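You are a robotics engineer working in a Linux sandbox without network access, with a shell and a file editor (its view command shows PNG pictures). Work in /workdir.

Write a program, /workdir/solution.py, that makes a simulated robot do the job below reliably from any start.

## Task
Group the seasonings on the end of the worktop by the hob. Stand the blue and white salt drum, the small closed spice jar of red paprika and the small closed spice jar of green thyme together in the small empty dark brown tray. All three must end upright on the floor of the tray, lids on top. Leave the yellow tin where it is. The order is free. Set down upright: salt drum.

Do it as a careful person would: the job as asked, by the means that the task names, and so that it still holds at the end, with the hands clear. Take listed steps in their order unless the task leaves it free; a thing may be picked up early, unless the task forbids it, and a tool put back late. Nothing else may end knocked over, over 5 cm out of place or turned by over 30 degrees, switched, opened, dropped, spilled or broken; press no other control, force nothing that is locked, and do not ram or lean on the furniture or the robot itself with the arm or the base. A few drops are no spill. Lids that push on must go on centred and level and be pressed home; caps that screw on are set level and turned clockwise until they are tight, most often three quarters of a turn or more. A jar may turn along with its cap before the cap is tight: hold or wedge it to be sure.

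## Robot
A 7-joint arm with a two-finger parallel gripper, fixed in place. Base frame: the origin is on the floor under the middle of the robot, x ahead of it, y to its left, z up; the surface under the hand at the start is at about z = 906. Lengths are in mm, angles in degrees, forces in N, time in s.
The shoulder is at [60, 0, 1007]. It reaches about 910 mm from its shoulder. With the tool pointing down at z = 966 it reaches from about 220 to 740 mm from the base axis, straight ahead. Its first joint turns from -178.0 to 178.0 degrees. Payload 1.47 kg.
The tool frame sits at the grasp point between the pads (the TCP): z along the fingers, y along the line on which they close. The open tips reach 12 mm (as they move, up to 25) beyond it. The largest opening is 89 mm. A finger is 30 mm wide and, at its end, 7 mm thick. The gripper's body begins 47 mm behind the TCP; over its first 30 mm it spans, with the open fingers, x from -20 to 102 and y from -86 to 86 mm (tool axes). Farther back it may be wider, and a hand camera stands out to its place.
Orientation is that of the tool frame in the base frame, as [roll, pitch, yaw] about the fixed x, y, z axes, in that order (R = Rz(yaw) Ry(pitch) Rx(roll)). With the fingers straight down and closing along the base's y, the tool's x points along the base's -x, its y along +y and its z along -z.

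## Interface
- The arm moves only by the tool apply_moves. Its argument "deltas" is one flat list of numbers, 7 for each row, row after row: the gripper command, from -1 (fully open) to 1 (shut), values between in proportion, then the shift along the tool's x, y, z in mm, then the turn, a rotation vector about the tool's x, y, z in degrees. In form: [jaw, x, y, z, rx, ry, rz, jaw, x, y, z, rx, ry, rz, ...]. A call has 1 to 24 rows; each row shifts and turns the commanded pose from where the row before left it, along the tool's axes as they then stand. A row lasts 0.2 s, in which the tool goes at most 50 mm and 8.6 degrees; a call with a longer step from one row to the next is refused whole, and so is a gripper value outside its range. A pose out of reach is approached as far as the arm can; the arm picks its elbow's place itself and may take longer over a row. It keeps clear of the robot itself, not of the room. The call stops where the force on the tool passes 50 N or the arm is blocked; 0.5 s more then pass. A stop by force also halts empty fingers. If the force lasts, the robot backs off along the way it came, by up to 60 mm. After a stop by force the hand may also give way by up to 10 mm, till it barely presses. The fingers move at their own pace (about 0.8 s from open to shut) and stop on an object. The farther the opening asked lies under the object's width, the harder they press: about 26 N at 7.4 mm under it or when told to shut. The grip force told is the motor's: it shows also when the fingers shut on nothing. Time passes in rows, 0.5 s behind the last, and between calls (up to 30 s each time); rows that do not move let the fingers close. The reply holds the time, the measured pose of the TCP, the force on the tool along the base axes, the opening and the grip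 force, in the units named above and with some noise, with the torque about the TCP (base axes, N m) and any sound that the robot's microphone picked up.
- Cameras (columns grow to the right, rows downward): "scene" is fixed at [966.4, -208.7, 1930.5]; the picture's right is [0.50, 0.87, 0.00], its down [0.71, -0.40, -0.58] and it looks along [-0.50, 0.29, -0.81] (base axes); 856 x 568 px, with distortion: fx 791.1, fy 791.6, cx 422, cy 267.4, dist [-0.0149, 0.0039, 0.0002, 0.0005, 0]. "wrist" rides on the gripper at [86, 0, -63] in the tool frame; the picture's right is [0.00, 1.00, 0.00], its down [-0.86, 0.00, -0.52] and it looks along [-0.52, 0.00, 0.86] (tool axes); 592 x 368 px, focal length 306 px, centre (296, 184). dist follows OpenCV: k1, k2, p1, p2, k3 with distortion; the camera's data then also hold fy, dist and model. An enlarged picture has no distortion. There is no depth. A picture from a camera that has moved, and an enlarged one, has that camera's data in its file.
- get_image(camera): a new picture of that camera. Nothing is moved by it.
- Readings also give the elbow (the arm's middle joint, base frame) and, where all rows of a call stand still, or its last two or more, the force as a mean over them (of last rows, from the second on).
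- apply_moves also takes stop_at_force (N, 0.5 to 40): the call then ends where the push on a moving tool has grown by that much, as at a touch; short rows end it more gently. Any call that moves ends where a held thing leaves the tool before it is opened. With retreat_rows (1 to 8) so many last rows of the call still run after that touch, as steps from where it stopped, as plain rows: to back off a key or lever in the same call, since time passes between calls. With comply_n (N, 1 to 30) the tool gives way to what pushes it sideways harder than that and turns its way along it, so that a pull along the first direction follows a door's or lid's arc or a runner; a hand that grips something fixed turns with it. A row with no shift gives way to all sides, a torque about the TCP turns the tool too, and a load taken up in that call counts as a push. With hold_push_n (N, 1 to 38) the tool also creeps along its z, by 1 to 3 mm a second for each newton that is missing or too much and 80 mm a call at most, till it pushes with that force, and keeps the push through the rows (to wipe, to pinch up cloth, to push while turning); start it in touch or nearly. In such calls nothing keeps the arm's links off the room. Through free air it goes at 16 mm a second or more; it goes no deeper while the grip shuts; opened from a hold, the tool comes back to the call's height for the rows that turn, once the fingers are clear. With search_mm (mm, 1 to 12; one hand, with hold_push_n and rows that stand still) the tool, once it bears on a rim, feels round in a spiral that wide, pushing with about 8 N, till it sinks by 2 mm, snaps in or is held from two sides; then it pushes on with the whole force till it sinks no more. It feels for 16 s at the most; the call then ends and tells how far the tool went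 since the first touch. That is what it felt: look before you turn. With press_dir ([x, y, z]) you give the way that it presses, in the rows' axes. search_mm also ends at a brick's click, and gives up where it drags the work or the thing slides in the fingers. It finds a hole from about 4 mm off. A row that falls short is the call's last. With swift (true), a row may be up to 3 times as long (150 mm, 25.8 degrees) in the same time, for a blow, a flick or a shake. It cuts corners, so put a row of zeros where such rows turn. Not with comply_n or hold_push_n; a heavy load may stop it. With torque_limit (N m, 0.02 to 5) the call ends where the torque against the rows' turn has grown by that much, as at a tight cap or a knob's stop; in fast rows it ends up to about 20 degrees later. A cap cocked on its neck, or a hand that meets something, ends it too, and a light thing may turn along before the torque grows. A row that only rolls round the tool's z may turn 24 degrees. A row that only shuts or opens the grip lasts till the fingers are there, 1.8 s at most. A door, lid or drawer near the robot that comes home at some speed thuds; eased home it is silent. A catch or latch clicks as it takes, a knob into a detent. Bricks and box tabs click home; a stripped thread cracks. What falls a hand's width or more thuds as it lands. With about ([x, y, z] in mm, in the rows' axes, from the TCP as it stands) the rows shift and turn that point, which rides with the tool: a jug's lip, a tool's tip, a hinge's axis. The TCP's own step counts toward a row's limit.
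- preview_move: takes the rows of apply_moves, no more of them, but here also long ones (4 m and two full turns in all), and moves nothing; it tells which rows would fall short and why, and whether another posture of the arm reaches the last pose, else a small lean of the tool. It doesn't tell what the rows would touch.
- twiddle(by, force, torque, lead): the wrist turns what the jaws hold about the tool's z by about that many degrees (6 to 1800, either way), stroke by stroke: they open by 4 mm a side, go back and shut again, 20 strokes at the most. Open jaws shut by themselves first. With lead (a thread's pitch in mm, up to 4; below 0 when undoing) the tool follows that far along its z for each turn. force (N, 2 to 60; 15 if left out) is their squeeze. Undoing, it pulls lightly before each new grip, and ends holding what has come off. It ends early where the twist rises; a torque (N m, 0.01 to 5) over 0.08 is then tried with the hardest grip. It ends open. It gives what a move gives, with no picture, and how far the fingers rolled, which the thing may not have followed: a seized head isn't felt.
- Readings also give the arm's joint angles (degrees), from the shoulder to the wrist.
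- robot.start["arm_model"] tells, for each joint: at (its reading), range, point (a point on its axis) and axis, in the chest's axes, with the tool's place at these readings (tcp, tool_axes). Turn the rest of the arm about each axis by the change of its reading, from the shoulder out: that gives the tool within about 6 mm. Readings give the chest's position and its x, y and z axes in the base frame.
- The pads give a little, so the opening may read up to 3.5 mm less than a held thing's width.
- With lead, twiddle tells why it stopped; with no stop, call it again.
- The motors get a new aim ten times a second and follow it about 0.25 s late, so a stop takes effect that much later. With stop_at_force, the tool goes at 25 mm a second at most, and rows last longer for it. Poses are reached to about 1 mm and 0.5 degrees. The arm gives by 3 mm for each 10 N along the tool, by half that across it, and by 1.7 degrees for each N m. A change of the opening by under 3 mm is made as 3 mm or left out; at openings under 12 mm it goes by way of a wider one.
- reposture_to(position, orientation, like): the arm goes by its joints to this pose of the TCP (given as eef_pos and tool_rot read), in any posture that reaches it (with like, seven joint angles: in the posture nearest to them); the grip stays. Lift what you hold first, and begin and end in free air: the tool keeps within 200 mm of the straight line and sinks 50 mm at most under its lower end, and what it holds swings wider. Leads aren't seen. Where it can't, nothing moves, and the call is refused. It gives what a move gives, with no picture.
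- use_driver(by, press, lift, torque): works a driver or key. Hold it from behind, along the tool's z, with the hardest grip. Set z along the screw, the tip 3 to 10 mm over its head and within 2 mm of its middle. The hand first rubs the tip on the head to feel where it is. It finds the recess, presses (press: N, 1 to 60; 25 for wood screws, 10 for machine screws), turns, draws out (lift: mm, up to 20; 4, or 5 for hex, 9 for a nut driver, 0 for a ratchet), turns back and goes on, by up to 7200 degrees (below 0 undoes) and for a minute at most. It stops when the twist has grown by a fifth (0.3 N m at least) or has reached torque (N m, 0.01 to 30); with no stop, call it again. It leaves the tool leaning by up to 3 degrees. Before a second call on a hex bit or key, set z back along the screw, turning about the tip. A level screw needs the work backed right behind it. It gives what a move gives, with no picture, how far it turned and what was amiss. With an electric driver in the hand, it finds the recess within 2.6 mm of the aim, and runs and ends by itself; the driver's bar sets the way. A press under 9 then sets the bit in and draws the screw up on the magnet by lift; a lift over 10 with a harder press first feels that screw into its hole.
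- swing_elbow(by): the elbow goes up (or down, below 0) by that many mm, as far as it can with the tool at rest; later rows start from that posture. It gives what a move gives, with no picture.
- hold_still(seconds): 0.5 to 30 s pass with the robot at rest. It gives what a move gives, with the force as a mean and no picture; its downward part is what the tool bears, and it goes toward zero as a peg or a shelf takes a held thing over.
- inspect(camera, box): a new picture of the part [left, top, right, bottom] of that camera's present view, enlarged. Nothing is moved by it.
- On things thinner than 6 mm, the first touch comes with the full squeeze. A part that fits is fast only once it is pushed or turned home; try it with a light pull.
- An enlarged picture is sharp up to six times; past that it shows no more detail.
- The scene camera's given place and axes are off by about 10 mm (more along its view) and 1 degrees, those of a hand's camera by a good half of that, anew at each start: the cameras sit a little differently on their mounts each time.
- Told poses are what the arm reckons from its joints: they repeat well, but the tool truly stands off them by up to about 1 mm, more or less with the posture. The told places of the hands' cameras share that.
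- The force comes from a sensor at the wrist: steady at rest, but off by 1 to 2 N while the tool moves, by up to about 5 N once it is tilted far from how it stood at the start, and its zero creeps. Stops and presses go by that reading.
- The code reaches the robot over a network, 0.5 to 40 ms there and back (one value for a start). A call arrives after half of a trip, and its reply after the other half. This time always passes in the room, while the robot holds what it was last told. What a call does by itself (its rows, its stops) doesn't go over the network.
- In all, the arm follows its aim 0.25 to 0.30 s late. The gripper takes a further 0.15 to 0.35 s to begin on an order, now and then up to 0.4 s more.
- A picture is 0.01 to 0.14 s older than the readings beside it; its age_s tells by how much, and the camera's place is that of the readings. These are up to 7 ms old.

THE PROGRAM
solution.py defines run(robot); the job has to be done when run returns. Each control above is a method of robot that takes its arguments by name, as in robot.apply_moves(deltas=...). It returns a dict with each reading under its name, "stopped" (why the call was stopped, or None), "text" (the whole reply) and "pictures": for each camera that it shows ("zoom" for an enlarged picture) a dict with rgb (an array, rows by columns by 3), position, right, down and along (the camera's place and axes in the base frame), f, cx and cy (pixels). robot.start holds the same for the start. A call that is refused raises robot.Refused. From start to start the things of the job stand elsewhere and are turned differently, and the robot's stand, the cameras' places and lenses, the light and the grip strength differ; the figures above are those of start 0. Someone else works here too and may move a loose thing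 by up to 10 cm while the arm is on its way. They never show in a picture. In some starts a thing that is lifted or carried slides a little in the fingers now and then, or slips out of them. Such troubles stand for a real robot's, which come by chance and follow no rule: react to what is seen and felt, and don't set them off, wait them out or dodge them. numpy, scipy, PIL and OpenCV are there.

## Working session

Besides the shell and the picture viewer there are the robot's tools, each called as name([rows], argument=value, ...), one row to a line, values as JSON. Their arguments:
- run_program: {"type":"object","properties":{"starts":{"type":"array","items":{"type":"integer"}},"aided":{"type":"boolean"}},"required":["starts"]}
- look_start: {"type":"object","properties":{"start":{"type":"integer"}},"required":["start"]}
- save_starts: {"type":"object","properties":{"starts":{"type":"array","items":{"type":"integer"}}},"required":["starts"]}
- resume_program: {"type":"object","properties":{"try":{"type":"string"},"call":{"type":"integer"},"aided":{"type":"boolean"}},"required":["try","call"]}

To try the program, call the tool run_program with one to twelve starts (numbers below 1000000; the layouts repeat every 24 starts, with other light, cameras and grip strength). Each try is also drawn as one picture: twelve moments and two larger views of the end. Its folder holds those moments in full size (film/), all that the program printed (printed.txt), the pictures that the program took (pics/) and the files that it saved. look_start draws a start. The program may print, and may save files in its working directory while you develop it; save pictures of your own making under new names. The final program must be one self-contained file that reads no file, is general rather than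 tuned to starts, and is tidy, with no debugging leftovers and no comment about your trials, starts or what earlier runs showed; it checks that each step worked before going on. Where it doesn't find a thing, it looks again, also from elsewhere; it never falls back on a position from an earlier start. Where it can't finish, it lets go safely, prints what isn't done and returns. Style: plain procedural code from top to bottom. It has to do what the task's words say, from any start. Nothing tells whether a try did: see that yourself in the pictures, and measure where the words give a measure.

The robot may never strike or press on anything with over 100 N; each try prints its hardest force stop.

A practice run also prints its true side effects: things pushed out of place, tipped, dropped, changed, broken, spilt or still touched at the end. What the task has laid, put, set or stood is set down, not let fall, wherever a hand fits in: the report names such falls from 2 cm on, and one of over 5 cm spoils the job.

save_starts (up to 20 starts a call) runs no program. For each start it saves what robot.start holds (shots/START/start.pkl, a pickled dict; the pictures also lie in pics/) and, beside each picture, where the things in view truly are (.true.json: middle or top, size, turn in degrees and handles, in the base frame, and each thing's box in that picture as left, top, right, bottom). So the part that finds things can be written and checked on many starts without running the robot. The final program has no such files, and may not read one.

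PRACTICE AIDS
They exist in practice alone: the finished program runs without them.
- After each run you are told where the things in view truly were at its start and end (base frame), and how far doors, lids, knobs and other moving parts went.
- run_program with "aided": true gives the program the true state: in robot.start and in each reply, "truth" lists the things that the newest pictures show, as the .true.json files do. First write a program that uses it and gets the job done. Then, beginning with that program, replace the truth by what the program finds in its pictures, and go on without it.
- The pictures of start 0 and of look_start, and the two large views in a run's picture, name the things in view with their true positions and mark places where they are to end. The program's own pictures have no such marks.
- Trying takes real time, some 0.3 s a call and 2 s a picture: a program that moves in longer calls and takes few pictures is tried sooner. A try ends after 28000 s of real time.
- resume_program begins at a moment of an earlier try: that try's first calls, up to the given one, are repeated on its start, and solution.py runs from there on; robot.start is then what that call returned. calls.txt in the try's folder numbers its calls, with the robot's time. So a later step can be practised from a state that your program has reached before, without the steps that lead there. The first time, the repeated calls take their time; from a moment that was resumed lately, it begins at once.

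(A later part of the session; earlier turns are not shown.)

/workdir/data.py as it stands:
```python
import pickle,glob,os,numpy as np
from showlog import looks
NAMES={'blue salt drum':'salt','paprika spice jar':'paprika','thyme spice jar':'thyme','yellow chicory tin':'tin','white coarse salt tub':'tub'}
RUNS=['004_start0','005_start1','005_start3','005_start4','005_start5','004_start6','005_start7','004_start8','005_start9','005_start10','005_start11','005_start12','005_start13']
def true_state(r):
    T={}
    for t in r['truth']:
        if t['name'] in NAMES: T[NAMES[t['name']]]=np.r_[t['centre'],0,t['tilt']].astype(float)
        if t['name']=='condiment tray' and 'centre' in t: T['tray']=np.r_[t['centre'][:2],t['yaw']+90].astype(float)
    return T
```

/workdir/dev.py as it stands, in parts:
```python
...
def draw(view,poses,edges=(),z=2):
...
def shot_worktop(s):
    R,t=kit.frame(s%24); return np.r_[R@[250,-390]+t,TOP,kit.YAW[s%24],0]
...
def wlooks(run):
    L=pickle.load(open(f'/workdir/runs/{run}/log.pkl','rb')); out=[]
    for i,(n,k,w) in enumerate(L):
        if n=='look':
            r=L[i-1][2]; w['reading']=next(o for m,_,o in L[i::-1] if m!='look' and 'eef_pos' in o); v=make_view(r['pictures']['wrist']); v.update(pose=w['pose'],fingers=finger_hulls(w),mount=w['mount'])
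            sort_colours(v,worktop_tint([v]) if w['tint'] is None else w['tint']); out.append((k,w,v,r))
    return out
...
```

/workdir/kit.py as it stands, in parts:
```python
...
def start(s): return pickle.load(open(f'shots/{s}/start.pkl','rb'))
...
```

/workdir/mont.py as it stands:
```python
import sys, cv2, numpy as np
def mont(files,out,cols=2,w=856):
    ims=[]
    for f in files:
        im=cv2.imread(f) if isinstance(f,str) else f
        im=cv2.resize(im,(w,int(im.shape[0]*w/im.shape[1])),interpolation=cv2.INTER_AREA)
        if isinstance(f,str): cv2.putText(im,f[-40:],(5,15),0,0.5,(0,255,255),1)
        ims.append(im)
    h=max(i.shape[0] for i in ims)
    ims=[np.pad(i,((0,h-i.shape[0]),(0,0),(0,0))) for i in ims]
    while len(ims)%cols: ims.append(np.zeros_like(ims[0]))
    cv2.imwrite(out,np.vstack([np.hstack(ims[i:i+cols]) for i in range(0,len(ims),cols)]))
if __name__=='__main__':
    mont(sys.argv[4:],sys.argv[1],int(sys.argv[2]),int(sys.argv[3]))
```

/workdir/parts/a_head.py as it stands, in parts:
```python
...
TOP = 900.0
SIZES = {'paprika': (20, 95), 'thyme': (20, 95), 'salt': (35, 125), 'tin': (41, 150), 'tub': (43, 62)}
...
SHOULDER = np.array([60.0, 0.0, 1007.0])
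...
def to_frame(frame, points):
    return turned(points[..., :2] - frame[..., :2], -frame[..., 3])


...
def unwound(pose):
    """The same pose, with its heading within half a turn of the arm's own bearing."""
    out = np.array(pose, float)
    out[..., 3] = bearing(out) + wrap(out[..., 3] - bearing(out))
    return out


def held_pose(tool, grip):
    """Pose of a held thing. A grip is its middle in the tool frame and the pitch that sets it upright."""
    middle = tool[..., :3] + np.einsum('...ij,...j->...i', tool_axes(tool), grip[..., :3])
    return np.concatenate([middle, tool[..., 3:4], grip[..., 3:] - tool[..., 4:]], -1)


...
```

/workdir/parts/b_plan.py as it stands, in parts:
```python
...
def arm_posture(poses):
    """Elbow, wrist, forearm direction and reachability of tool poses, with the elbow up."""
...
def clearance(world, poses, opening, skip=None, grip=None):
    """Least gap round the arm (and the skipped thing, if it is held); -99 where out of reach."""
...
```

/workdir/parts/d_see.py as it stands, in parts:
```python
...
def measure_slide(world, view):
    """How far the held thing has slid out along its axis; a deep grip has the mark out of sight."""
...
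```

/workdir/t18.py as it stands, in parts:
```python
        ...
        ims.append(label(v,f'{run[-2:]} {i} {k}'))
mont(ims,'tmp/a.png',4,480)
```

```bash
cd /workdir && cat > t19.py <<'EOF'
from dev import *
import glob
out=[]
for run in sorted(os.path.basename(p) for p in glob.glob('runs/00[789]_*')+glob.glob('runs/01*')):
    if not os.path.exists(f'runs/{run}/log.pkl'): continue
    L=wlooks(run)
    for i,(k,w,v,r) in enumerate(L):
        if w['held'] and r.get('truth'):
            T=true_state(r); n=w['held']
            if n not in T: continue
            p=held_pose(w['pose'],w['grip']); e=p[:3]-T[n][:3]
            print(run,i,k,n,'grip',w['grip'].round(),'width',w['reading']['width'],'err',e.round(1),'tilt',T[n][4],'meas',measure_slide(w,v),'foot',round(T[n][2]-SIZES[n][1]/2-TOP,1), 'F',w['reading']['ft_force'])
            out.append((run,i,n,w,{q:v[q] for q in v if q!='colours'},e,T[n]))
pickle.dump(out,open('tmp/held.pkl','wb'))
EOF
python t19.py | cut -c1-170 | awk '{print}' | head -150
```

```text
007_start0 8 carry paprika grip [-1.  0. 17.  0.] width 39.6 err [ 1.3 -0.7  0. ] tilt 1.0 meas 1.5 foot 42.5 F [-0.1, 0.3, -1.0]
007_start0 9 carry paprika grip [-1.  0. 17.  0.] width 39.6 err [ 1.1 -0.2 -0.5] tilt 0.0 meas 1.0 foot 42.5 F [0.0, 0.2, -1.1]
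007_start0 10 carry paprika grip [-1.  0. 17.  0.] width 39.6 err [0.7 0.1 2.4] tilt 0.0 meas 4.0 foot 39.5 F [0.4, 0.3, -1.2]
007_start0 11 carry paprika grip [-1.  0. 21.  0.] width 39.6 err [ 0.9 -0.5 -1.1] tilt 0.0 meas -0.5 foot 42.5 F [-0.2, 0.4, -0.8]
007_start0 16 carry thyme grip [-2.  0.  7. 12.] width 39.6 err [ 2.   0.3 -0.3] tilt 1.0 meas 1.0 foot 42.5 F [-0.2, 0.2, -1.1]
007_start0 17 carry thyme grip [-2.  0.  7. 12.] width 39.6 err [ 2.  -0.1  0.4] tilt 0.0 meas 0.5 foot 41.5 F [-0.3, 0.0, -0.9]
007_start0 18 carry thyme grip [-2.  0.  7. 12.] width 39.6 err [ 2.6  0.2 -0.3] tilt 0.0 meas 1.0 foot 41.5 F [0.0, 0.1, -1.1]
007_start0 23 carry salt grip [ 0.  0. 23.  0.] width 69.2 err [ 0.  -1.4  2.2] tilt 0.0 meas 0.0 foot 37.5 F [-0.6, 0.3, -5.4]
007_start0 24 carry salt grip [ 0.  0. 23.  0.] width 69.2 err [ 0.6 -1.1  1.5] tilt 0.0 meas 0.0 foot 39.5 F [-0.5, 0.0, -5.4]
007_start0 25 carry salt grip [ 0.  0. 23.  0.] width 69.2 err [-0.  -0.7  1.7] tilt 0.0 meas 0.0 foot 40.5 F [-0.2, 0.2, -5.4]
007_start3 8 carry paprika grip [-1.  0. 18.  0.] width 39.5 err [-0.1 -1.3  0.1] tilt 0.0 meas 0.5 foot 41.5 F [0.0, 0.2, -1.3]
007_start3 9 carry paprika grip [-1.  0. 18.  0.] width 39.5 err [ 0.7 -0.9 -0.4] tilt 0.0 meas 0.0 foot 41.5 F [-0.2, -0.3, -1.1]
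007_start3 10 carry paprika grip [-1.  0. 18.  0.] width 39.5 err [ 0.4 -0.9  0.5] tilt 0.0 meas 0.0 foot 41.5 F [-0.2, 0.0, -1.3]
007_start3 15 carry thyme grip [-2.  0.  7. 12.] width 40.1 err [-0.2 -0.9  1. ] tilt 0.0 meas 1.5 foot 40.5 F [-0.2, 0.3, -1.3]
007_start3 16 carry thyme grip [-2.  0.  7. 12.] width 40.1 err [ 0.1 -1.1  1. ] tilt 0.0 meas 1.5 foot 40.5 F [-0.1, 0.3, -0.9]
007_start3 17 carry thyme grip [-2.  0.  7. 12.] width 40.1 err [-0.3 -0.6  0.4] tilt 0.0 meas 1.0 foot 42.5 F [-0.2, 0.3, -1.1]
007_start3 22 carry salt grip [-13.   0.  30.  22.] width 68.0 err [-1.  -0.8 -0.2] tilt 0.0 meas 0.0 foot 41.5 F [-1.4, 0.1, -5.7]
007_start3 23 carry salt grip [-13.   0.  30.  22.] width 68.0 err [-1.1 -1.1 -0.2] tilt 0.0 meas 0.0 foot 42.5 F [-0.8, 0.2, -5.8]
007_start3 24 carry salt grip [-13.   0.  30.  22.] width 68.0 err [-1.4 -0.5  0.4] tilt 0.0 meas 0.0 foot 41.5 F [-1.1, -0.1, -5.8]
008_start49 8 carry paprika grip [ 0.  0. 18.  0.] width 39.6 err [ 0.3 -1.4 -0.1] tilt 1.0 meas 0.0 foot 41.5 F [-0.2, -0.1, -1.3]
008_start49 9 carry paprika grip [ 0.  0. 18.  0.] width 39.6 err [ 1.  -0.9  0. ] tilt 0.0 meas 0.5 foot 41.5 F [-0.2, -0.2, -1.1]
008_start49 10 carry paprika grip [ 0.  0. 18.  0.] width 39.6 err [ 0.8 -0.5  0. ] tilt 0.0 meas 0.5 foot 41.5 F [0.2, -0.2, -1.1]
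008_start49 15 carry thyme grip [  1.   0.   7. -12.] width 40.0 err [ 1.  -0.9  0.6] tilt 0.0 meas 0.0 foot 41.5 F [0.0, -0.3, -1.3]
008_start49 16 carry thyme grip [  1.   0.   7. -12.] width 40.0 err [ 0.1 -0.4  0.4] tilt 0.0 meas 0.0 foot 41.5 F [-0.2, 0.2, -1.2]
008_start49 17 carry thyme grip [  1.   0.   7. -12.] width 40.0 err [ 0.9 -0.6  0.7] tilt 0.0 meas 0.0 foot 41.5 F [0.0, -0.1, -1.3]
008_start49 22 carry salt grip [-0.  0. 22.  0.] width 68.4 err [ 0.  -0.2  2.5] tilt 0.0 meas 2.0 foot 37.5 F [0.1, 0.1, -5.5]
008_start49 23 carry salt grip [-0.  0. 22.  0.] width 68.4 err [0.1 0.3 2.4] tilt 0.0 meas 2.5 foot 39.5 F [-0.1, -0.1, -5.3]
008_start49 24 carry salt grip [-0.  0. 22.  0.] width 68.4 err [-0.6 -0.3  2.7] tilt 0.0 meas 2.5 foot 39.5 F [0.1, -0.2, -5.4]
008_start50 8 carry paprika grip [-4.  0. 17. 12.] width 40.0 err [ 1.4 -0.7  0. ] tilt 0.0 meas -0.5 foot 42.5 F [0.0, 0.0, -1.6]
008_start50 9 carry paprika grip [-4.  0. 17. 12.] width 40.0 err [ 1.  -0.6  0. ] tilt 0.0 meas -0.5 foot 41.5 F [0.1, 0.2, -1.4]
008_start50 10 carry paprika grip [-4.  0. 17. 12.] width 40.0 err [ 1.4 -0.1  0.2] tilt 0.0 meas -0.5 foot 42.5 F [-0.3, 0.0, -1.4]
008_start50 15 carry thyme grip [-2.  0.  8. 12.] width 39.7 err [1.5 0.2 0.1] tilt 0.0 meas 0.0 foot 41.5 F [-0.1, 0.3, -1.3]
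008_start50 16 carry thyme grip [-2.  0.  8. 12.] width 39.7 err [ 1.6  0.2 -0.3] tilt 1.0 meas 0.5 foot 42.5 F [0.4, 0.2, -1.3]
008_start50 17 carry thyme grip [-2.  0.  8. 12.] width 39.7 err [ 1.4 -0.   0.1] tilt 0.0 meas 0.5 foot 41.5 F [0.0, 0.1, -1.5]
008_start50 18 carry thyme grip [-2.  0.  8. 12.] width 39.7 err [1.3 0.4 0.6] tilt 0.0 meas 0.5 foot 41.5 F [-0.3, 0.1, -1.3]
008_start50 35 carry salt grip [ 17.   0.  27. -32.] width 68.8 err [ 0.3 -2.2 36.9] tilt 1.0 meas 36.0 foot 3.5 F [0.0, 0.7, -5.4]
008_start50 36 put_back salt grip [ 36.   0.  58. -32.] width 68.8 err [ 0.3 -2.1  0.8] tilt 1.0 meas 0.0 foot 3.5 F [-0.1, 0.6, -5.4]
008_start50 44 carry salt grip [-17.   0.  28.  32.] width 69.8 err [-1.8  2.3 40.5] tilt 0.0 meas 0.0 foot 0.5 F [-0.2, 0.8, -4.0]
008_start50 45 carry salt grip [-17.   0.  28.  32.] width 69.8 err [-1.9  2.6 41. ] tilt 0.0 meas 0.0 foot 0.5 F [0.1, 0.4, -5.5]
008_start50 46 carry salt grip [-17.   0.  28.  32.] width 69.8 err [-1.4  2.7 40.9] tilt 0.0 meas 0.0 foot 1.5 F [0.0, 0.6, -5.0]
008_start50 47 carry salt grip [-17.   0.  28.  32.] width 69.8 err [-0.4  3.  41.3] tilt 0.0 meas 0.0 foot 0.5 F [0.1, 0.8, -5.5]
008_start50 48 put_back salt grip [-17.   0.  28.  32.] width 69.8 err [-0.3  3.1 40.3] tilt 0.0 meas 0.0 foot 1.5 F [0.1, 0.7, -5.6]
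008_start50 56 carry paprika grip [ 0.  0. 18.  0.] width 40.0 err [ 1.9  2.2 -3.5] tilt 0.0 meas -3.0 foot 45.5 F [0.0, 0.5, -1.6]
008_start50 57 carry paprika grip [ 0.  0. 18.  0.] width 39.7 err [ 0.3  2.3 -3.3] tilt 0.0 meas -2.0 foot 45.5 F [0.1, 0.3, -1.5]
008_start50 58 carry paprika grip [ 0.  0. 18.  0.] width 39.7 err [ 0.8  3.  -3. ] tilt 1.0 meas -2.0 foot 45.5 F [0.1, 0.7, -1.1]
008_start50 63 carry thyme grip [-1.  0. 18.  0.] width 39.7 err [-1.2  1.  -3.8] tilt 0.0 meas -2.0 foot 45.5 F [-0.2, 0.6, -1.2]
008_start50 64 carry thyme grip [-1.  0. 18.  0.] width 39.7 err [-1.3  0.6 -4.5] tilt 0.0 meas -2.5 foot 46.5 F [0.1, 0.5, -1.0]
008_start50 65 put_back thyme grip [-1.  0. 18.  0.] width 39.7 err [-1.2  0.4 -4.5] tilt 0.0 meas -2.5 foot 46.5 F [0.0, 0.5, -0.8]
008_start50 73 carry thyme grip [  2.   0.   7. -12.] width 39.7 err [ 1.1 -0.5  0.3] tilt 0.0 meas 4.5 foot 41.5 F [-0.2, 0.6, -1.3]
008_start50 74 carry thyme grip [  3.  -0.  12. -12.] width 39.7 err [ 0.4 -1.5 -4.4] tilt 0.0 meas -3.0 foot 41.5 F [-0.2, 0.9, -1.3]
008_start50 75 carry thyme grip [  3.  -0.  12. -12.] width 39.7 err [-0.3 -0.8 -4.6] tilt 0.0 meas -2.5 foot 41.5 F [-0.2, 0.4, -1.2]
008_start50 76 carry thyme grip [  3.  -0.  12. -12.] width 39.7 err [-0.5 -1.2 -4.4] tilt 0.0 meas -2.5 foot 46.5 F [-0.2, 0.4, -1.0]
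008_start50 77 carry thyme grip [  3.  -0.  12. -12.] width 39.7 err [-1.2  0.4 -4. ] tilt 0.0 meas -3.0 foot 46.5 F [-0.3, 0.5, -1.0]
008_start50 78 carry thyme grip [  3.  -0.  12. -12.] width 39.7 err [-1.6 -0.4 -4.2] tilt 0.0 meas -3.0 foot 46.5 F [0.0, 0.5, -0.7]
008_start50 79 carry thyme grip [  3.  -0.  12. -12.] width 39.7 err [-0.3 -0.4 -4.5] tilt 0.0 meas -2.5 foot 46.5 F [-0.2, 1.0, -1.2]
008_start50 80 carry thyme grip [  3.  -0.  12. -12.] width 39.7 err [-1.2 -0.4 -4.1] tilt 0.0 meas -2.5 foot 46.5 F [-0.2, 0.4, -1.0]
008_start50 81 carry thyme grip [  3.  -0.  12. -12.] width 39.7 err [-1.2  0.4 -4.7] tilt 0.0 meas -3.0 foot 46.5 F [0.0, 0.5, -1.3]
008_start50 82 carry thyme grip [  3.  -0.  12. -12.] width 39.7 err [-0.9  1.4 -4. ] tilt 0.0 meas -3.0 foot 46.5 F [-0.5, 0.7, -1.1]
008_start50 83 carry thyme grip [  3.  -0.  12. -12.] width 39.7 err [-0.2  1.3 -3.8] tilt 0.0 meas -3.5 foot 85.5 F [-0.2, 0.7, -1.3]
008_start50 84 carry thyme grip [  3.  -0.  12. -12.] width 39.7 err [ 1.   1.  -4.7] tilt 0.0 meas -4.0 foot 126.5 F [-0.1, 0.8, -1.4]
008_start50 85 carry thyme grip [  3.  -0.  12. -12.] width 39.7 err [ 1.4  0.2 -4.8] tilt 0.0 meas -4.0 foot 46.5 F [-0.5, 0.7, -0.9]
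008_start50 86 carry thyme grip [  3.  -0.  12. -12.] width 39.7 err [ 1.4  0.7 -4.4] tilt 0.0 meas -4.0 foot 46.5 F [-0.4, 0.7, -1.4]
008_start50 91 carry salt grip [-1.  0. 22.  0.] width 67.3 err [1.1 0.9 5.2] tilt 0.0 meas 3.5 foot 33.5 F [-0.2, 0.8, -5.5]
008_start50 92 carry salt grip [-1.  0. 25.  0.] width 67.3 err [1.8 1.9 1. ] tilt 0.0 meas 0.0 foot 40.5 F [-0.1, 1.3, -5.1]
008_start50 93 carry salt grip [-1.  0. 25.  0.] width 67.3 err [0.4 1.3 1.1] tilt 1.0 meas 0.5 foot 41.5 F [-0.2, 0.8, -5.3]
008_start50 94 carry salt grip [-1.  0. 25.  0.] width 67.3 err [-0.9  1.8  1.7] tilt 1.0 meas 1.5 foot 39.5 F [0.0, 0.9, -5.6]
008_start50 95 carry salt grip [-1.  0. 25.  0.] width 67.3 err [-1.2  1.2  1.5] tilt 1.0 meas 1.5 foot 40.5 F [-0.3, 0.7, -5.2]
008_start52 9 carry paprika grip [-10.   0.  15.  32.] width 40.1 err [-0.8 -1.3  0.3] tilt 0.0 meas 0.0 foot 41.5 F [-0.5, 0.1, -0.2]
008_start52 10 carry paprika grip [-10.   0.  15.  32.] width 40.1 err [-0.6 -0.9  0.1] tilt 0.0 meas -1.0 foot 41.5 F [-0.3, -0.1, -0.4]
008_start52 11 carry paprika grip [-10.   0.  15.  32.] width 39.5 err [-1.  -1.   0.2] tilt 0.0 meas 0.0 foot 41.5 F [-0.1, 0.2, -0.5]
008_start52 12 carry paprika grip [-10.   0.  15.  32.] width 39.5 err [-0.7 -1.3  1. ] tilt 0.0 meas 0.0 foot 41.5 F [-0.2, 0.1, -0.4]
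008_start52 13 carry paprika grip [-10.   0.  15.  32.] width 39.5 err [-0.6 -1.5  0.6] tilt 0.0 meas 0.0 foot 41.5 F [-0.1, -0.1, -0.4]
008_start52 18 carry thyme grip [-2.  0.  7. 12.] width 40.1 err [-0.2 -2.2  0.2] tilt 0.0 meas 0.5 foot 41.5 F [0.0, 0.3, -1.3]
008_start52 19 carry thyme grip [-2.  0.  7. 12.] width 40.1 err [-0.2 -2.   0.4] tilt 0.0 meas 0.0 foot 40.5 F [0.1, 0.1, -0.9]
008_start52 20 carry thyme grip [-2.  0.  7. 12.] width 40.1 err [-0.  -1.2  0.5] tilt 1.0 meas 0.0 foot 41.5 F [0.0, 0.0, -0.8]
008_start52 25 carry salt grip [-2.  0. 22.  0.] width 67.6 err [-1.5 -1.6  4.4] tilt 1.0 meas 3.5 foot 35.5 F [0.2, 0.1, -5.4]
008_start52 26 carry salt grip [-2.  0. 26.  0.] width 67.6 err [-2.5 -0.5  0.8] tilt 0.0 meas 0.0 foot 38.5 F [0.2, 0.1, -5.4]
008_start52 27 carry salt grip [-2.  0. 26.  0.] width 67.6 err [-1.7  0.2  1.2] tilt 0.0 meas 0.5 foot 40.5 F [0.1, 0.4, -5.6]
008_start53 8 carry paprika grip [-1.  0. 17.  0.] width 40.0 err [-0.8 -0.1  0.8] tilt 0.0 meas 1.0 foot 41.5 F [0.0, -0.2, -1.2]
008_start53 9 carry paprika grip [-1.  0. 17.  0.] width 40.0 err [-0.5 -0.7  0.3] tilt 0.0 meas 1.0 foot 41.5 F [0.1, -0.2, -1.2]
008_start53 10 carry paprika grip [-1.  0. 17.  0.] width 39.6 err [-0.4 -0.4  0.5] tilt 1.0 meas 1.0 foot 41.5 F [0.0, -0.2, -1.0]
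008_start53 15 carry thyme grip [  1.   0.   7. -12.] width 40.0 err [-0.8 -0.6 -0.3] tilt 0.0 meas 0.0 foot 42.5 F [-0.2, -0.4, -0.8]
008_start53 16 carry thyme grip [  1.   0.   7. -12.] width 40.0 err [-1.  -0.6  0.7] tilt 1.0 meas 0.0 foot 41.5 F [0.0, -0.4, -0.6]
008_start53 17 carry thyme grip [  1.   0.   7. -12.] width 40.0 err [-0.6 -0.1  0.1] tilt 0.0 meas 0.0 foot 41.5 F [0.1, -0.5, -0.8]
008_start53 18 carry thyme grip [  1.   0.   7. -12.] width 40.0 err [-0.2 -0.8  0.1] tilt 0.0 meas 0.0 foot 41.5 F [0.0, -0.3, -0.8]
008_start53 23 carry salt grip [-0.  0. 22.  0.] width 69.6 err [-1.3  0.3  2. ] tilt 0.0 meas 1.5 foot 38.5 F [0.3, -0.2, -5.4]
008_start53 24 carry salt grip [-0.  0. 22.  0.] width 69.2 err [-3.9  1.3 42.9] tilt 1.0 meas 45.0 foot 0.5 F [2.9, 1.6, 3.0]
008_start53 25 put_back salt grip [-0.  0. 67.  0.] width 69.2 err [-4.   1.  -2.1] tilt 1.0 meas 0.0 foot 0.5 F [2.5, 1.6, 3.1]
008_start53 33 carry salt grip [-1.  0. 22.  0.] width 69.2 err [-0.2 -0.5  2. ] tilt 0.0 meas 2.5 foot 38.5 F [0.0, -0.1, -5.5]
008_start53 34 carry salt grip [-1.  0. 22.  0.] width 69.2 err [-0.1 -0.8  1.7] tilt 0.0 meas 2.0 foot 40.5 F [0.3, -0.2, -5.4]
008_start55 13 carry paprika grip [ 0.  0. 17.  0.] width 39.9 err [-1.1  2.7  0.7] tilt 0.0 meas 1.0 foot 41.5 F [0.1, 0.1, -1.1]
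008_start55 14 carry paprika grip [ 0.  0. 17.  0.] width 39.5 err [-1.1  2.8  0.7] tilt 0.0 meas 1.5 foot 41.5 F [0.1, 0.1, -0.9]
008_start55 15 carry paprika grip [ 0.  0. 17.  0.] width 39.5 err [-1.2  2.3  0.8] tilt 0.0 meas 1.0 foot 41.5 F [0.2, 0.1, -1.1]
008_start55 21 carry thyme grip [-2.  0.  7. 12.] width 39.9 err [-1.4 -0.8 16.9] tilt 1.0 meas 16.0 foot 25.5 F [0.0, -0.1, -1.0]
008_start55 22 put_back thyme grip [-6.  0. 23. 12.] width 39.9 err [-0.6 -0.8  0.6] tilt 1.0 meas 0.5 foot 25.5 F [0.0, -0.1, -1.0]
008_start55 30 carry thyme grip [-2.  0.  8. 12.] width 39.9 err [-0.9 -0.2  0.5] tilt 1.0 meas 1.0 foot 41.5 F [0.1, 0.2, -1.0]
008_start55 31 carry thyme grip [-2.  0.  8. 12.] width 36.8 err [  2.4 -14.3  40.9] tilt 6.0 meas 0.0 foot 1.5 F [0.2, 0.1, 0.4]
008_start55 32 carry thyme grip [-2.  0.  8. 12.] width 36.8 err [ -0.2 -14.1  40.8] tilt 6.0 meas 0.0 foot 1.5 F [-0.3, -0.1, 0.7]
008_start55 33 carry thyme grip [-2.  0.  8. 12.] width 36.4 err [ -5.5 -19.2  39.8] tilt 12.0 meas 0.0 foot 2.5 F [-0.2, 1.4, 3.3]
008_start55 34 carry thyme grip [-2.  0.  8. 12.] width 36.4 err [  4.6 -17.   40.8] tilt 10.0 meas 0.0 foot 1.5 F [0.9, -0.6, 3.4]
008_start55 35 carry thyme grip [-2.  0.  8. 12.] width 36.4 err [ -5.4 -18.1  39.8] tilt 11.0 meas 0.0 foot 2.5 F [1.1, 0.7, 3.4]
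008_start55 36 put_back thyme grip [-2.  0.  8. 12.] width 36.4 err [ -5.5 -18.2  39.8] tilt 11.0 meas 0.0 foot 2.5 F [1.0, 0.7, 3.3]
008_start55 44 carry thyme grip [-2.  0.  7. 22.] width 39.9 err [-0.1 -0.8  0.6] tilt 0.0 meas 1.0 foot 41.5 F [0.3, 0.2, -0.9]
008_start55 45 carry thyme grip [-2.  0.  7. 22.] width 36.0 err [-0.9 -3.8 39.5] tilt 0.0 meas 46.5 foot 3.5 F [0.0, 0.0, 2.2]
008_start55 46 put_back thyme grip [-20.  -0.  50.  22.] width 36.0 err [-1.1 -3.6 -7. ] tilt 0.0 meas -0.5 foot 3.5 F [0.2, 0.1, 3.0]
008_start55 54 carry salt grip [  7.   0.  32. -12.] width 67.5 err [-0.2  1.4 -0.4] tilt 1.0 meas 0.0 foot 41.5 F [0.1, 0.2, -5.3]
008_start55 55 carry salt grip [  7.   0.  32. -12.] width 67.5 err [-1.5  0.1  2.9] tilt 2.0 meas 3.5 foot 38.5 F [0.2, 0.4, -5.3]
008_start55 56 carry salt grip [  7.  -0.  36. -12.] width 67.5 err [-1.9  0.5 -0.8] tilt 2.0 meas 0.0 foot 41.5 F [0.4, 0.2, -5.3]
008_start55 57 carry salt grip [  7.  -0.  36. -12.] width 67.5 err [-0.2 -0.1 -0.8] tilt 4.0 meas 2.0 foot 42.5 F [0.2, 0.3, -5.3]
008_start55 58 carry salt grip [  7.  -0.  36. -12.] width 67.5 err [-0.6  0.8 -1.3] tilt 4.0 meas 2.0 foot 43.5 F [0.2, 0.4, -5.4]
008_start55 59 carry salt grip [  7.  -0.  36. -12.] width 67.5 err [-0.6  0.2 -0.7] tilt 4.0 meas 2.0 foot 42.5 F [0.2, 0.3, -5.5]
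008_start60 8 carry paprika grip [-0.  0. 17.  0.] width 39.6 err [ 0.9 -0.  -0.3] tilt 0.0 meas 0.5 foot 42.5 F [0.0, 0.0, -1.2]
008_start60 9 carry paprika grip [-0.  0. 17.  0.] width 39.6 err [ 1.  -0.6  0.1] tilt 0.0 meas 1.0 foot 42.5 F [0.1, -0.2, -0.9]
008_start60 10 carry paprika grip [-0.  0. 17.  0.] width 39.6 err [ 0.8 -0.6  0.2] tilt 0.0 meas 0.0 foot 41.5 F [0.1, -0.1, -0.9]
008_start60 15 carry thyme grip [-4.  0. 18. 12.] width 39.9 err [-0.3 -0.  -0.6] tilt 0.0 meas 0.5 foot 42.5 F [-0.1, 0.2, -0.8]
008_start60 16 carry thyme grip [-4.  0. 18. 12.] width 39.9 err [-0.5  0.3 -0.6] tilt 0.0 meas 1.0 foot 42.5 F [0.2, 0.2, -0.5]
008_start60 17 carry thyme grip [-4.  0. 18. 12.] width 39.9 err [-0.2 -0.7 -0.5] tilt 0.0 meas 1.5 foot 42.5 F [0.2, 0.0, -0.8]
008_start60 18 carry thyme grip [-4.  0. 18. 12.] width 39.9 err [-0.   0.  -0.4] tilt 0.0 meas 2.0 foot 42.5 F [0.1, 0.0, -0.7]
008_start60 23 carry salt grip [-0.  0. 22.  0.] width 70.5 err [ 0.6 -1.2  1.1] tilt 0.0 meas 1.0 foot 39.5 F [-0.1, 0.0, -5.4]
008_start60 24 carry salt grip [-0.  0. 22.  0.] width 69.9 err [ 0.7 -1.2  1.1] tilt 0.0 meas 1.5 foot 40.5 F [0.3, 0.1, -5.3]
008_start60 25 carry salt grip [-0.  0. 22.  0.] width 69.9 err [ 0.  -0.9  1.1] tilt 0.0 meas 1.0 foot 40.5 F [0.3, 0.0, -5.5]
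008_start62 8 carry paprika grip [-1.  0. 18.  0.] width 39.5 err [0.  0.3 0.4] tilt 0.0 meas -0.5 foot 41.5 F [-0.4, -0.1, -1.0]
008_start62 9 carry paprika grip [-1.  0. 18.  0.] width 39.5 err [-0.2  0.1 -0.3] tilt 0.0 meas -0.5 foot 42.5 F [-0.3, -0.1, -1.0]
008_start62 10 carry paprika grip [-1.  0. 18.  0.] width 39.5 err [-0.3  0.2  0.1] tilt 1.0 meas -0.5 foot 42.5 F [-0.5, 0.0, -1.2]
008_start62 15 carry thyme grip [-3.  0.  7. 22.] width 35.5 err [ 0.8  2.5 42.5] tilt 1.0 meas 30.0 foot 0.5 F [-0.9, -0.1, 0.8]
008_start62 16 put_back thyme grip [-14.  -0.  35.  22.] width 35.5 err [ 0.8  3.4 12.5] tilt 1.0 meas 0.0 foot 0.5 F [-0.9, 0.2, 1.8]
008_start62 24 carry thyme grip [  2.   0.   7. -22.] width 40.1 err [ 0.2  0.5 -0.3] tilt 1.0 meas 0.0 foot 42.5 F [-0.7, -0.3, -0.7]
008_start62 25 carry thyme grip [  2.   0.   7. -22.] width 40.1 err [0.2 0.4 0.2] tilt 1.0 meas 0.0 foot 41.5 F [-0.7, -0.2, -1.0]
008_start62 26 carry thyme grip [  2.   0.   7. -22.] width 40.1 err [-0.4  0.6  0.1] tilt 0.0 meas 0.0 foot 41.5 F [-0.6, -0.3, -0.9]
008_start62 27 carry thyme grip [  2.   0.   7. -22.] width 40.1 err [ 0.   0.1 -0.7] tilt 0.0 meas 0.5 foot 42.5 F [-0.7, -0.4, -1.0]
008_start62 32 carry salt grip [-13.   0.  30.  22.] width 68.8 err [-1.2  0.4  0.9] tilt 0.0 meas 0.0 foot 40.5 F [-0.1, -0.2, -5.5]
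008_start62 33 carry salt grip [-13.   0.  30.  22.] width 68.0 err [-2.2  0.2  0.7] tilt 4.0 meas 0.0 foot 41.5 F [-0.2, -0.2, -5.3]
008_start62 34 carry salt grip [-13.   0.  30.  22.] width 68.0 err [-2.7  0.5  0.5] tilt 4.0 meas 0.0 foot 40.5 F [-0.3, -0.1, -5.4]
```

```bash
cd /workdir && cat > t20.py <<'EOF'
from dev import *
H=pickle.load(open('tmp/held.pkl','rb'))
want=[('007_start0',23),('008_start53',24),('007_start3',22),('008_start62',33),('008_start50',44),('008_start50',35),('008_start55',54),('008_start55',31),('008_start62',15),('008_start52',9),('008_start62',24),('008_start55',45)]
ims=[]
for run,i in want:
    h=next(h for h in H if h[0]==run and h[1]==i)
    _,_,n,w,v,e,T=h
    im=draw(v,{n:held_pose(w['pose'],w['grip'])},z=1); cv2.putText(im,f"{run[4:]} {i} p{w['grip'][3]:.0f} slid {e[2]:.0f}",(5,22),0,.7,(0,255,255),2); ims.append(im)
mont(ims,'tmp/a.png',3,592)
EOF
python t20.py
```

```text
(no output)
```

View /workdir/tmp/a.png

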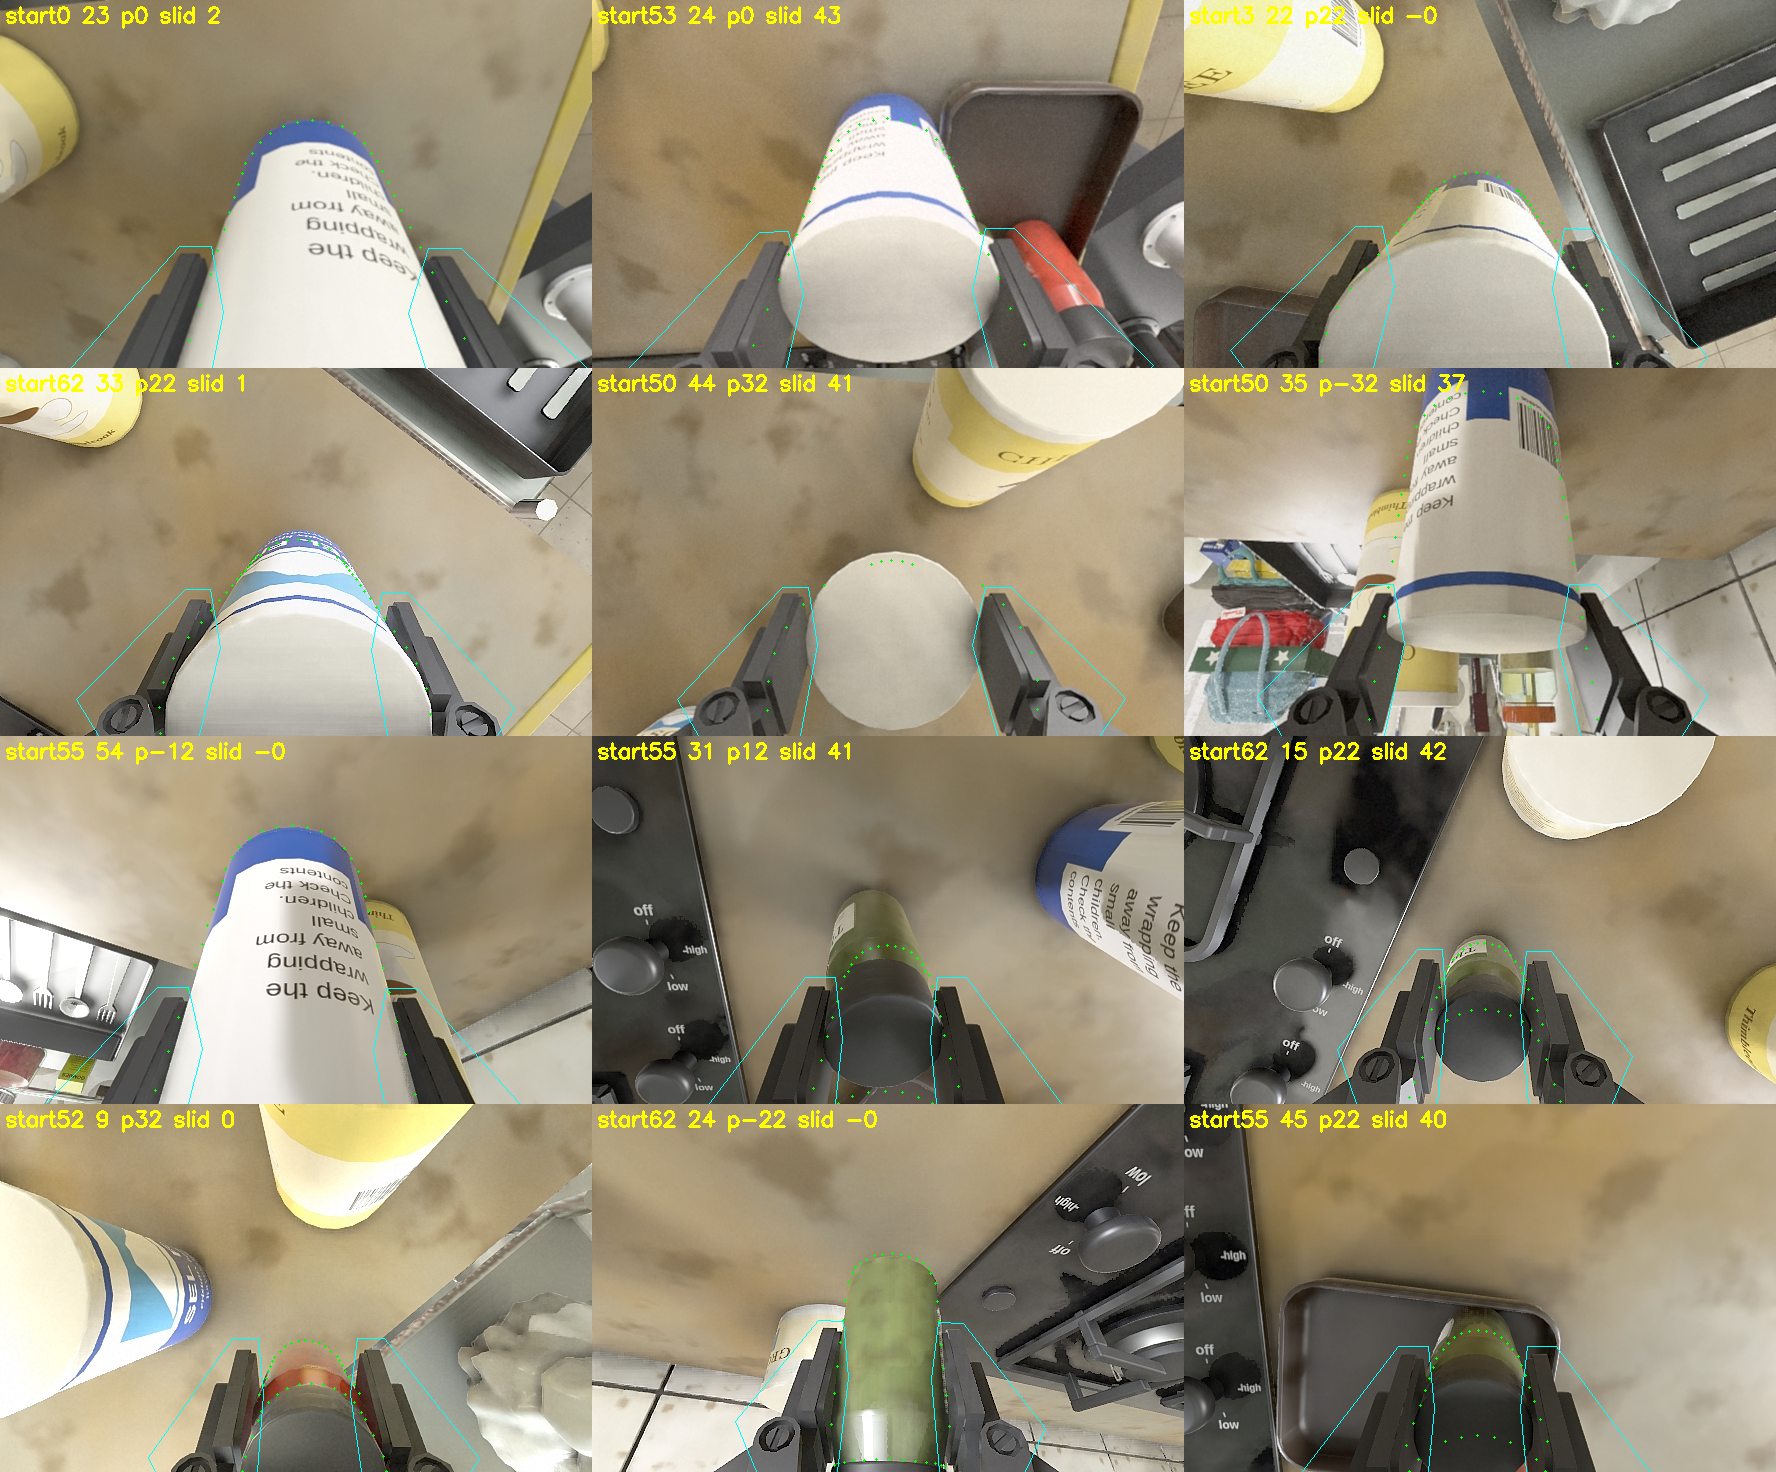

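```bash
cd /workdir && cat > t21.py <<'EOF'
from dev import *
L=pickle.load(open('runs/008_start54/log.pkl','rb'))
for n,k,r in L[:14]:
    if n!='look' and 'eef_pos' in r: print(n,r['eef_pos'],r['tool_rot'],r['joint angles'],r['elbow'])
w=wlooks('008_start54')[0][1]
w['worktop']=np.array([205,-146,900,269,0.]); print(shot_worktop(6))
r=[r for n,k,r in L if n!='look' and 'eef_pos' in r][-1]
from scipy.spatial.transform import Rotation
axes = Rotation.from_euler('xyz', r['tool_rot'], degrees=True).as_matrix()
h=np.degrees(np.arctan2(axes[0, 1], -axes[1, 1]))
p=unwound(np.r_[r['eef_pos'],h,0]); print(p,to_frame(w['worktop'],p),clearance(w,p[None],89),arm_posture(p[None]))
for s in range(18):
    st=pickle.load(open(glob.glob(f'shots/{s}/start.pkl')[0],'rb')) if os.path.exists(f'shots/{s}/start.pkl') else None
    if st: print(s,to_frame(shot_worktop(s),np.array(st['eef_pos'])).round(),st['eef_pos'],st['tool_rot'],round(st['joint angles'][6]), 'shoulder',to_frame(shot_worktop(s),SHOULDER).round())
EOF
python t21.py
```

```text
start [55.1, -460.7, 1164.0] [-179.9, 0.0, -180.0] [-89.6, -0.3, -1.0, 84.6, 0.0, 95.6, 89.4] [59.0, -51.0, 1300.0]
apply_moves [54.8, -460.4, 1225.0] [-179.9, 0.0, -180.0] [-88.9, 5.8, -2.0, 66.4, 0.2, 107.7, 89.2] [59.9, -81.9, 1292.9]
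apply_moves [55.7, -461.1, 1224.8] [-179.9, 0.0, -180.0] [-88.8, 5.9, -1.9, 66.3, 0.2, 107.8, 89.3] [59.9, -81.9, 1292.9]
apply_moves [55.6, -461.1, 1224.8] [-179.9, 0.0, -180.0] [-88.8, 5.9, -1.9, 66.3, 0.2, 107.7, 89.3] [59.9, -81.9, 1292.9]
hold_still [55.6, -461.1, 1224.8] [-179.9, 0.0, -180.0] [-88.8, 5.9, -1.9, 66.3, 0.2, 107.7, 89.3] [59.9, -81.9, 1292.9]
apply_moves [55.6, -461.1, 1224.8] [-179.9, 0.0, -180.0] [-88.8, 5.9, -1.9, 66.3, 0.2, 107.7, 89.3] [59.9, -81.9, 1292.9]
apply_moves [55.7, -461.1, 1224.8] [-179.9, 0.0, -180.0] [-88.8, 5.9, -1.9, 66.3, 0.2, 107.7, 89.3] [59.9, -81.9, 1292.9]
hold_still [55.7, -461.1, 1224.8] [-179.9, 0.0, -180.0] [-88.8, 5.9, -1.9, 66.3, 0.2, 107.7, 89.3] [59.9, -81.9, 1292.9]
apply_moves [55.5, -461.1, 1224.8] [179.6, 0.3, 180.0] [-89.0, 6.5, -2.0, 65.5, 0.5, 108.4, 89.2] [60.0, -85.0, 1292.0]
apply_moves [55.6, -461.1, 1224.8] [179.6, 0.3, 180.0] [-88.9, 6.5, -2.0, 65.5, 0.5, 108.4, 89.2] [60.0, -85.0, 1292.0]
hold_still [55.6, -461.1, 1224.8] [179.6, 0.3, 180.0] [-88.9, 6.5, -2.0, 65.5, 0.5, 108.4, 89.2] [60.0, -85.0, 1292.0]
[ 210. -150.  900.  -90.    0.]
[  55.6        -461.1        1224.8        -179.99790558    0.        ] [ 317.65939827 -143.87799239] [-42.61004312] (array([[  59.20840391,  -82.95567223, 1292.8032362 ]]), array([[  56.32518928, -385.10345994, 1471.8       ]]), array([[-0.00908049, -0.95159411,  0.30722335]]), array([ True]))
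0 [235. 492.] [375.9, 379.4, 1128.5] [-180.0, 0.1, -180.0] -130 shoulder [-257.  447.]
1 [-109.   24.] [365.5, 141.4, 1128.9] [180.0, 0.1, 179.9] -145 shoulder [-250.  330.]
2 [153. 391.] [389.6, 249.9, 1208.6] [-180.0, 0.0, 180.0] -143 shoulder [-257.  447.]
3 [163. 488.] [328.5, 326.0, 1191.8] [180.0, 0.0, -180.0] -130 shoulder [-257.  447.]
4 [180. 396.] [430.0, 5.6, 1141.2] [180.0, 0.0, 179.8] -146 shoulder [-190.  390.]
5 [108. 391.] [323.0, 253.9, 1210.4] [180.0, 0.0, 180.0] -136 shoulder [-258.  397.]
6 [261. -86.] [124.3, -411.4, 1148.0] [180.0, 0.0, -179.9] 99 shoulder [-150. -150.]
7 [144.  29.] [360.8, 393.9, 1138.2] [-180.0, 0.0, 179.9] -127 shoulder [-250.  330.]
8 [-161.  181.] [316.1, -49.6, 1181.2] [179.8, 0.1, -179.7] 125 shoulder [-307.  397.]
9 [-98.  54.] [380.7, -94.1, 1226.1] [-180.0, -0.1, -179.8] 130 shoulder [-258.  348.]
10 [129. 243.] [442.7, 164.9, 1157.0] [-179.9, 0.0, 180.0] -145 shoulder [-258.  397.]
11 [102. 338.] [391.4, 247.2, 1195.3] [-180.0, 0.0, -180.0] -143 shoulder [-307.  397.]
12 [110. 491.] [289.2, 361.4, 1189.5] [180.0, 0.0, -180.0] -122 shoulder [-307.  397.]
13 [-95. 142.] [390.6, -30.4, 1220.3] [180.0, 0.0, -179.9] 133 shoulder [-307.  397.]
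14 [ 36. 552.] [229.2, 317.7, 1234.4] [-179.9, 0.0, -179.9] -118 shoulder [-308.  447.]
15 [-93. 157.] [381.7, -89.7, 1185.0] [-180.0, 0.0, -180.0] 125 shoulder [-257.  447.]
16 [-10. 177.] [391.2, 19.6, 1136.4] [-180.0, 0.0, -180.0] 146 shoulder [-258.  397.]
17 [ 54. 274.] [367.5, 133.7, 1127.0] [-179.9, -0.1, -179.9] -138 shoulder [-258.  397.]
```

```bash
cd /workdir && ls runs/008_start54 runs/008_start54/film runs/008_start54/pics | head -40; python mont.py tmp/a.png 2 856 runs/008_start54/film/$(ls runs/008_start54/film | head -1) runs/008_start54/film/$(ls runs/008_start54/film | tail -1) $(ls runs/008_start54/pics/*.png | head -2)
```

```text
runs/008_start54:
calls.txt
film
film.png
log.pkl
out.txt
pics
printed.txt
solution.py

runs/008_start54/film:
00_0s.png
01_0s.png
02_5s.png
03_11s.png
04_16s.png
05_22s.png
06_22s.png
07_27s.png
08_33s.png
09_38s.png
10_44s.png
11_49s.png

runs/008_start54/pics:
000_scene.json
000_scene.png
000_wrist.json
000_wrist.png
001_scene.json
001_scene.png
002_wrist.json
002_wrist.png
```

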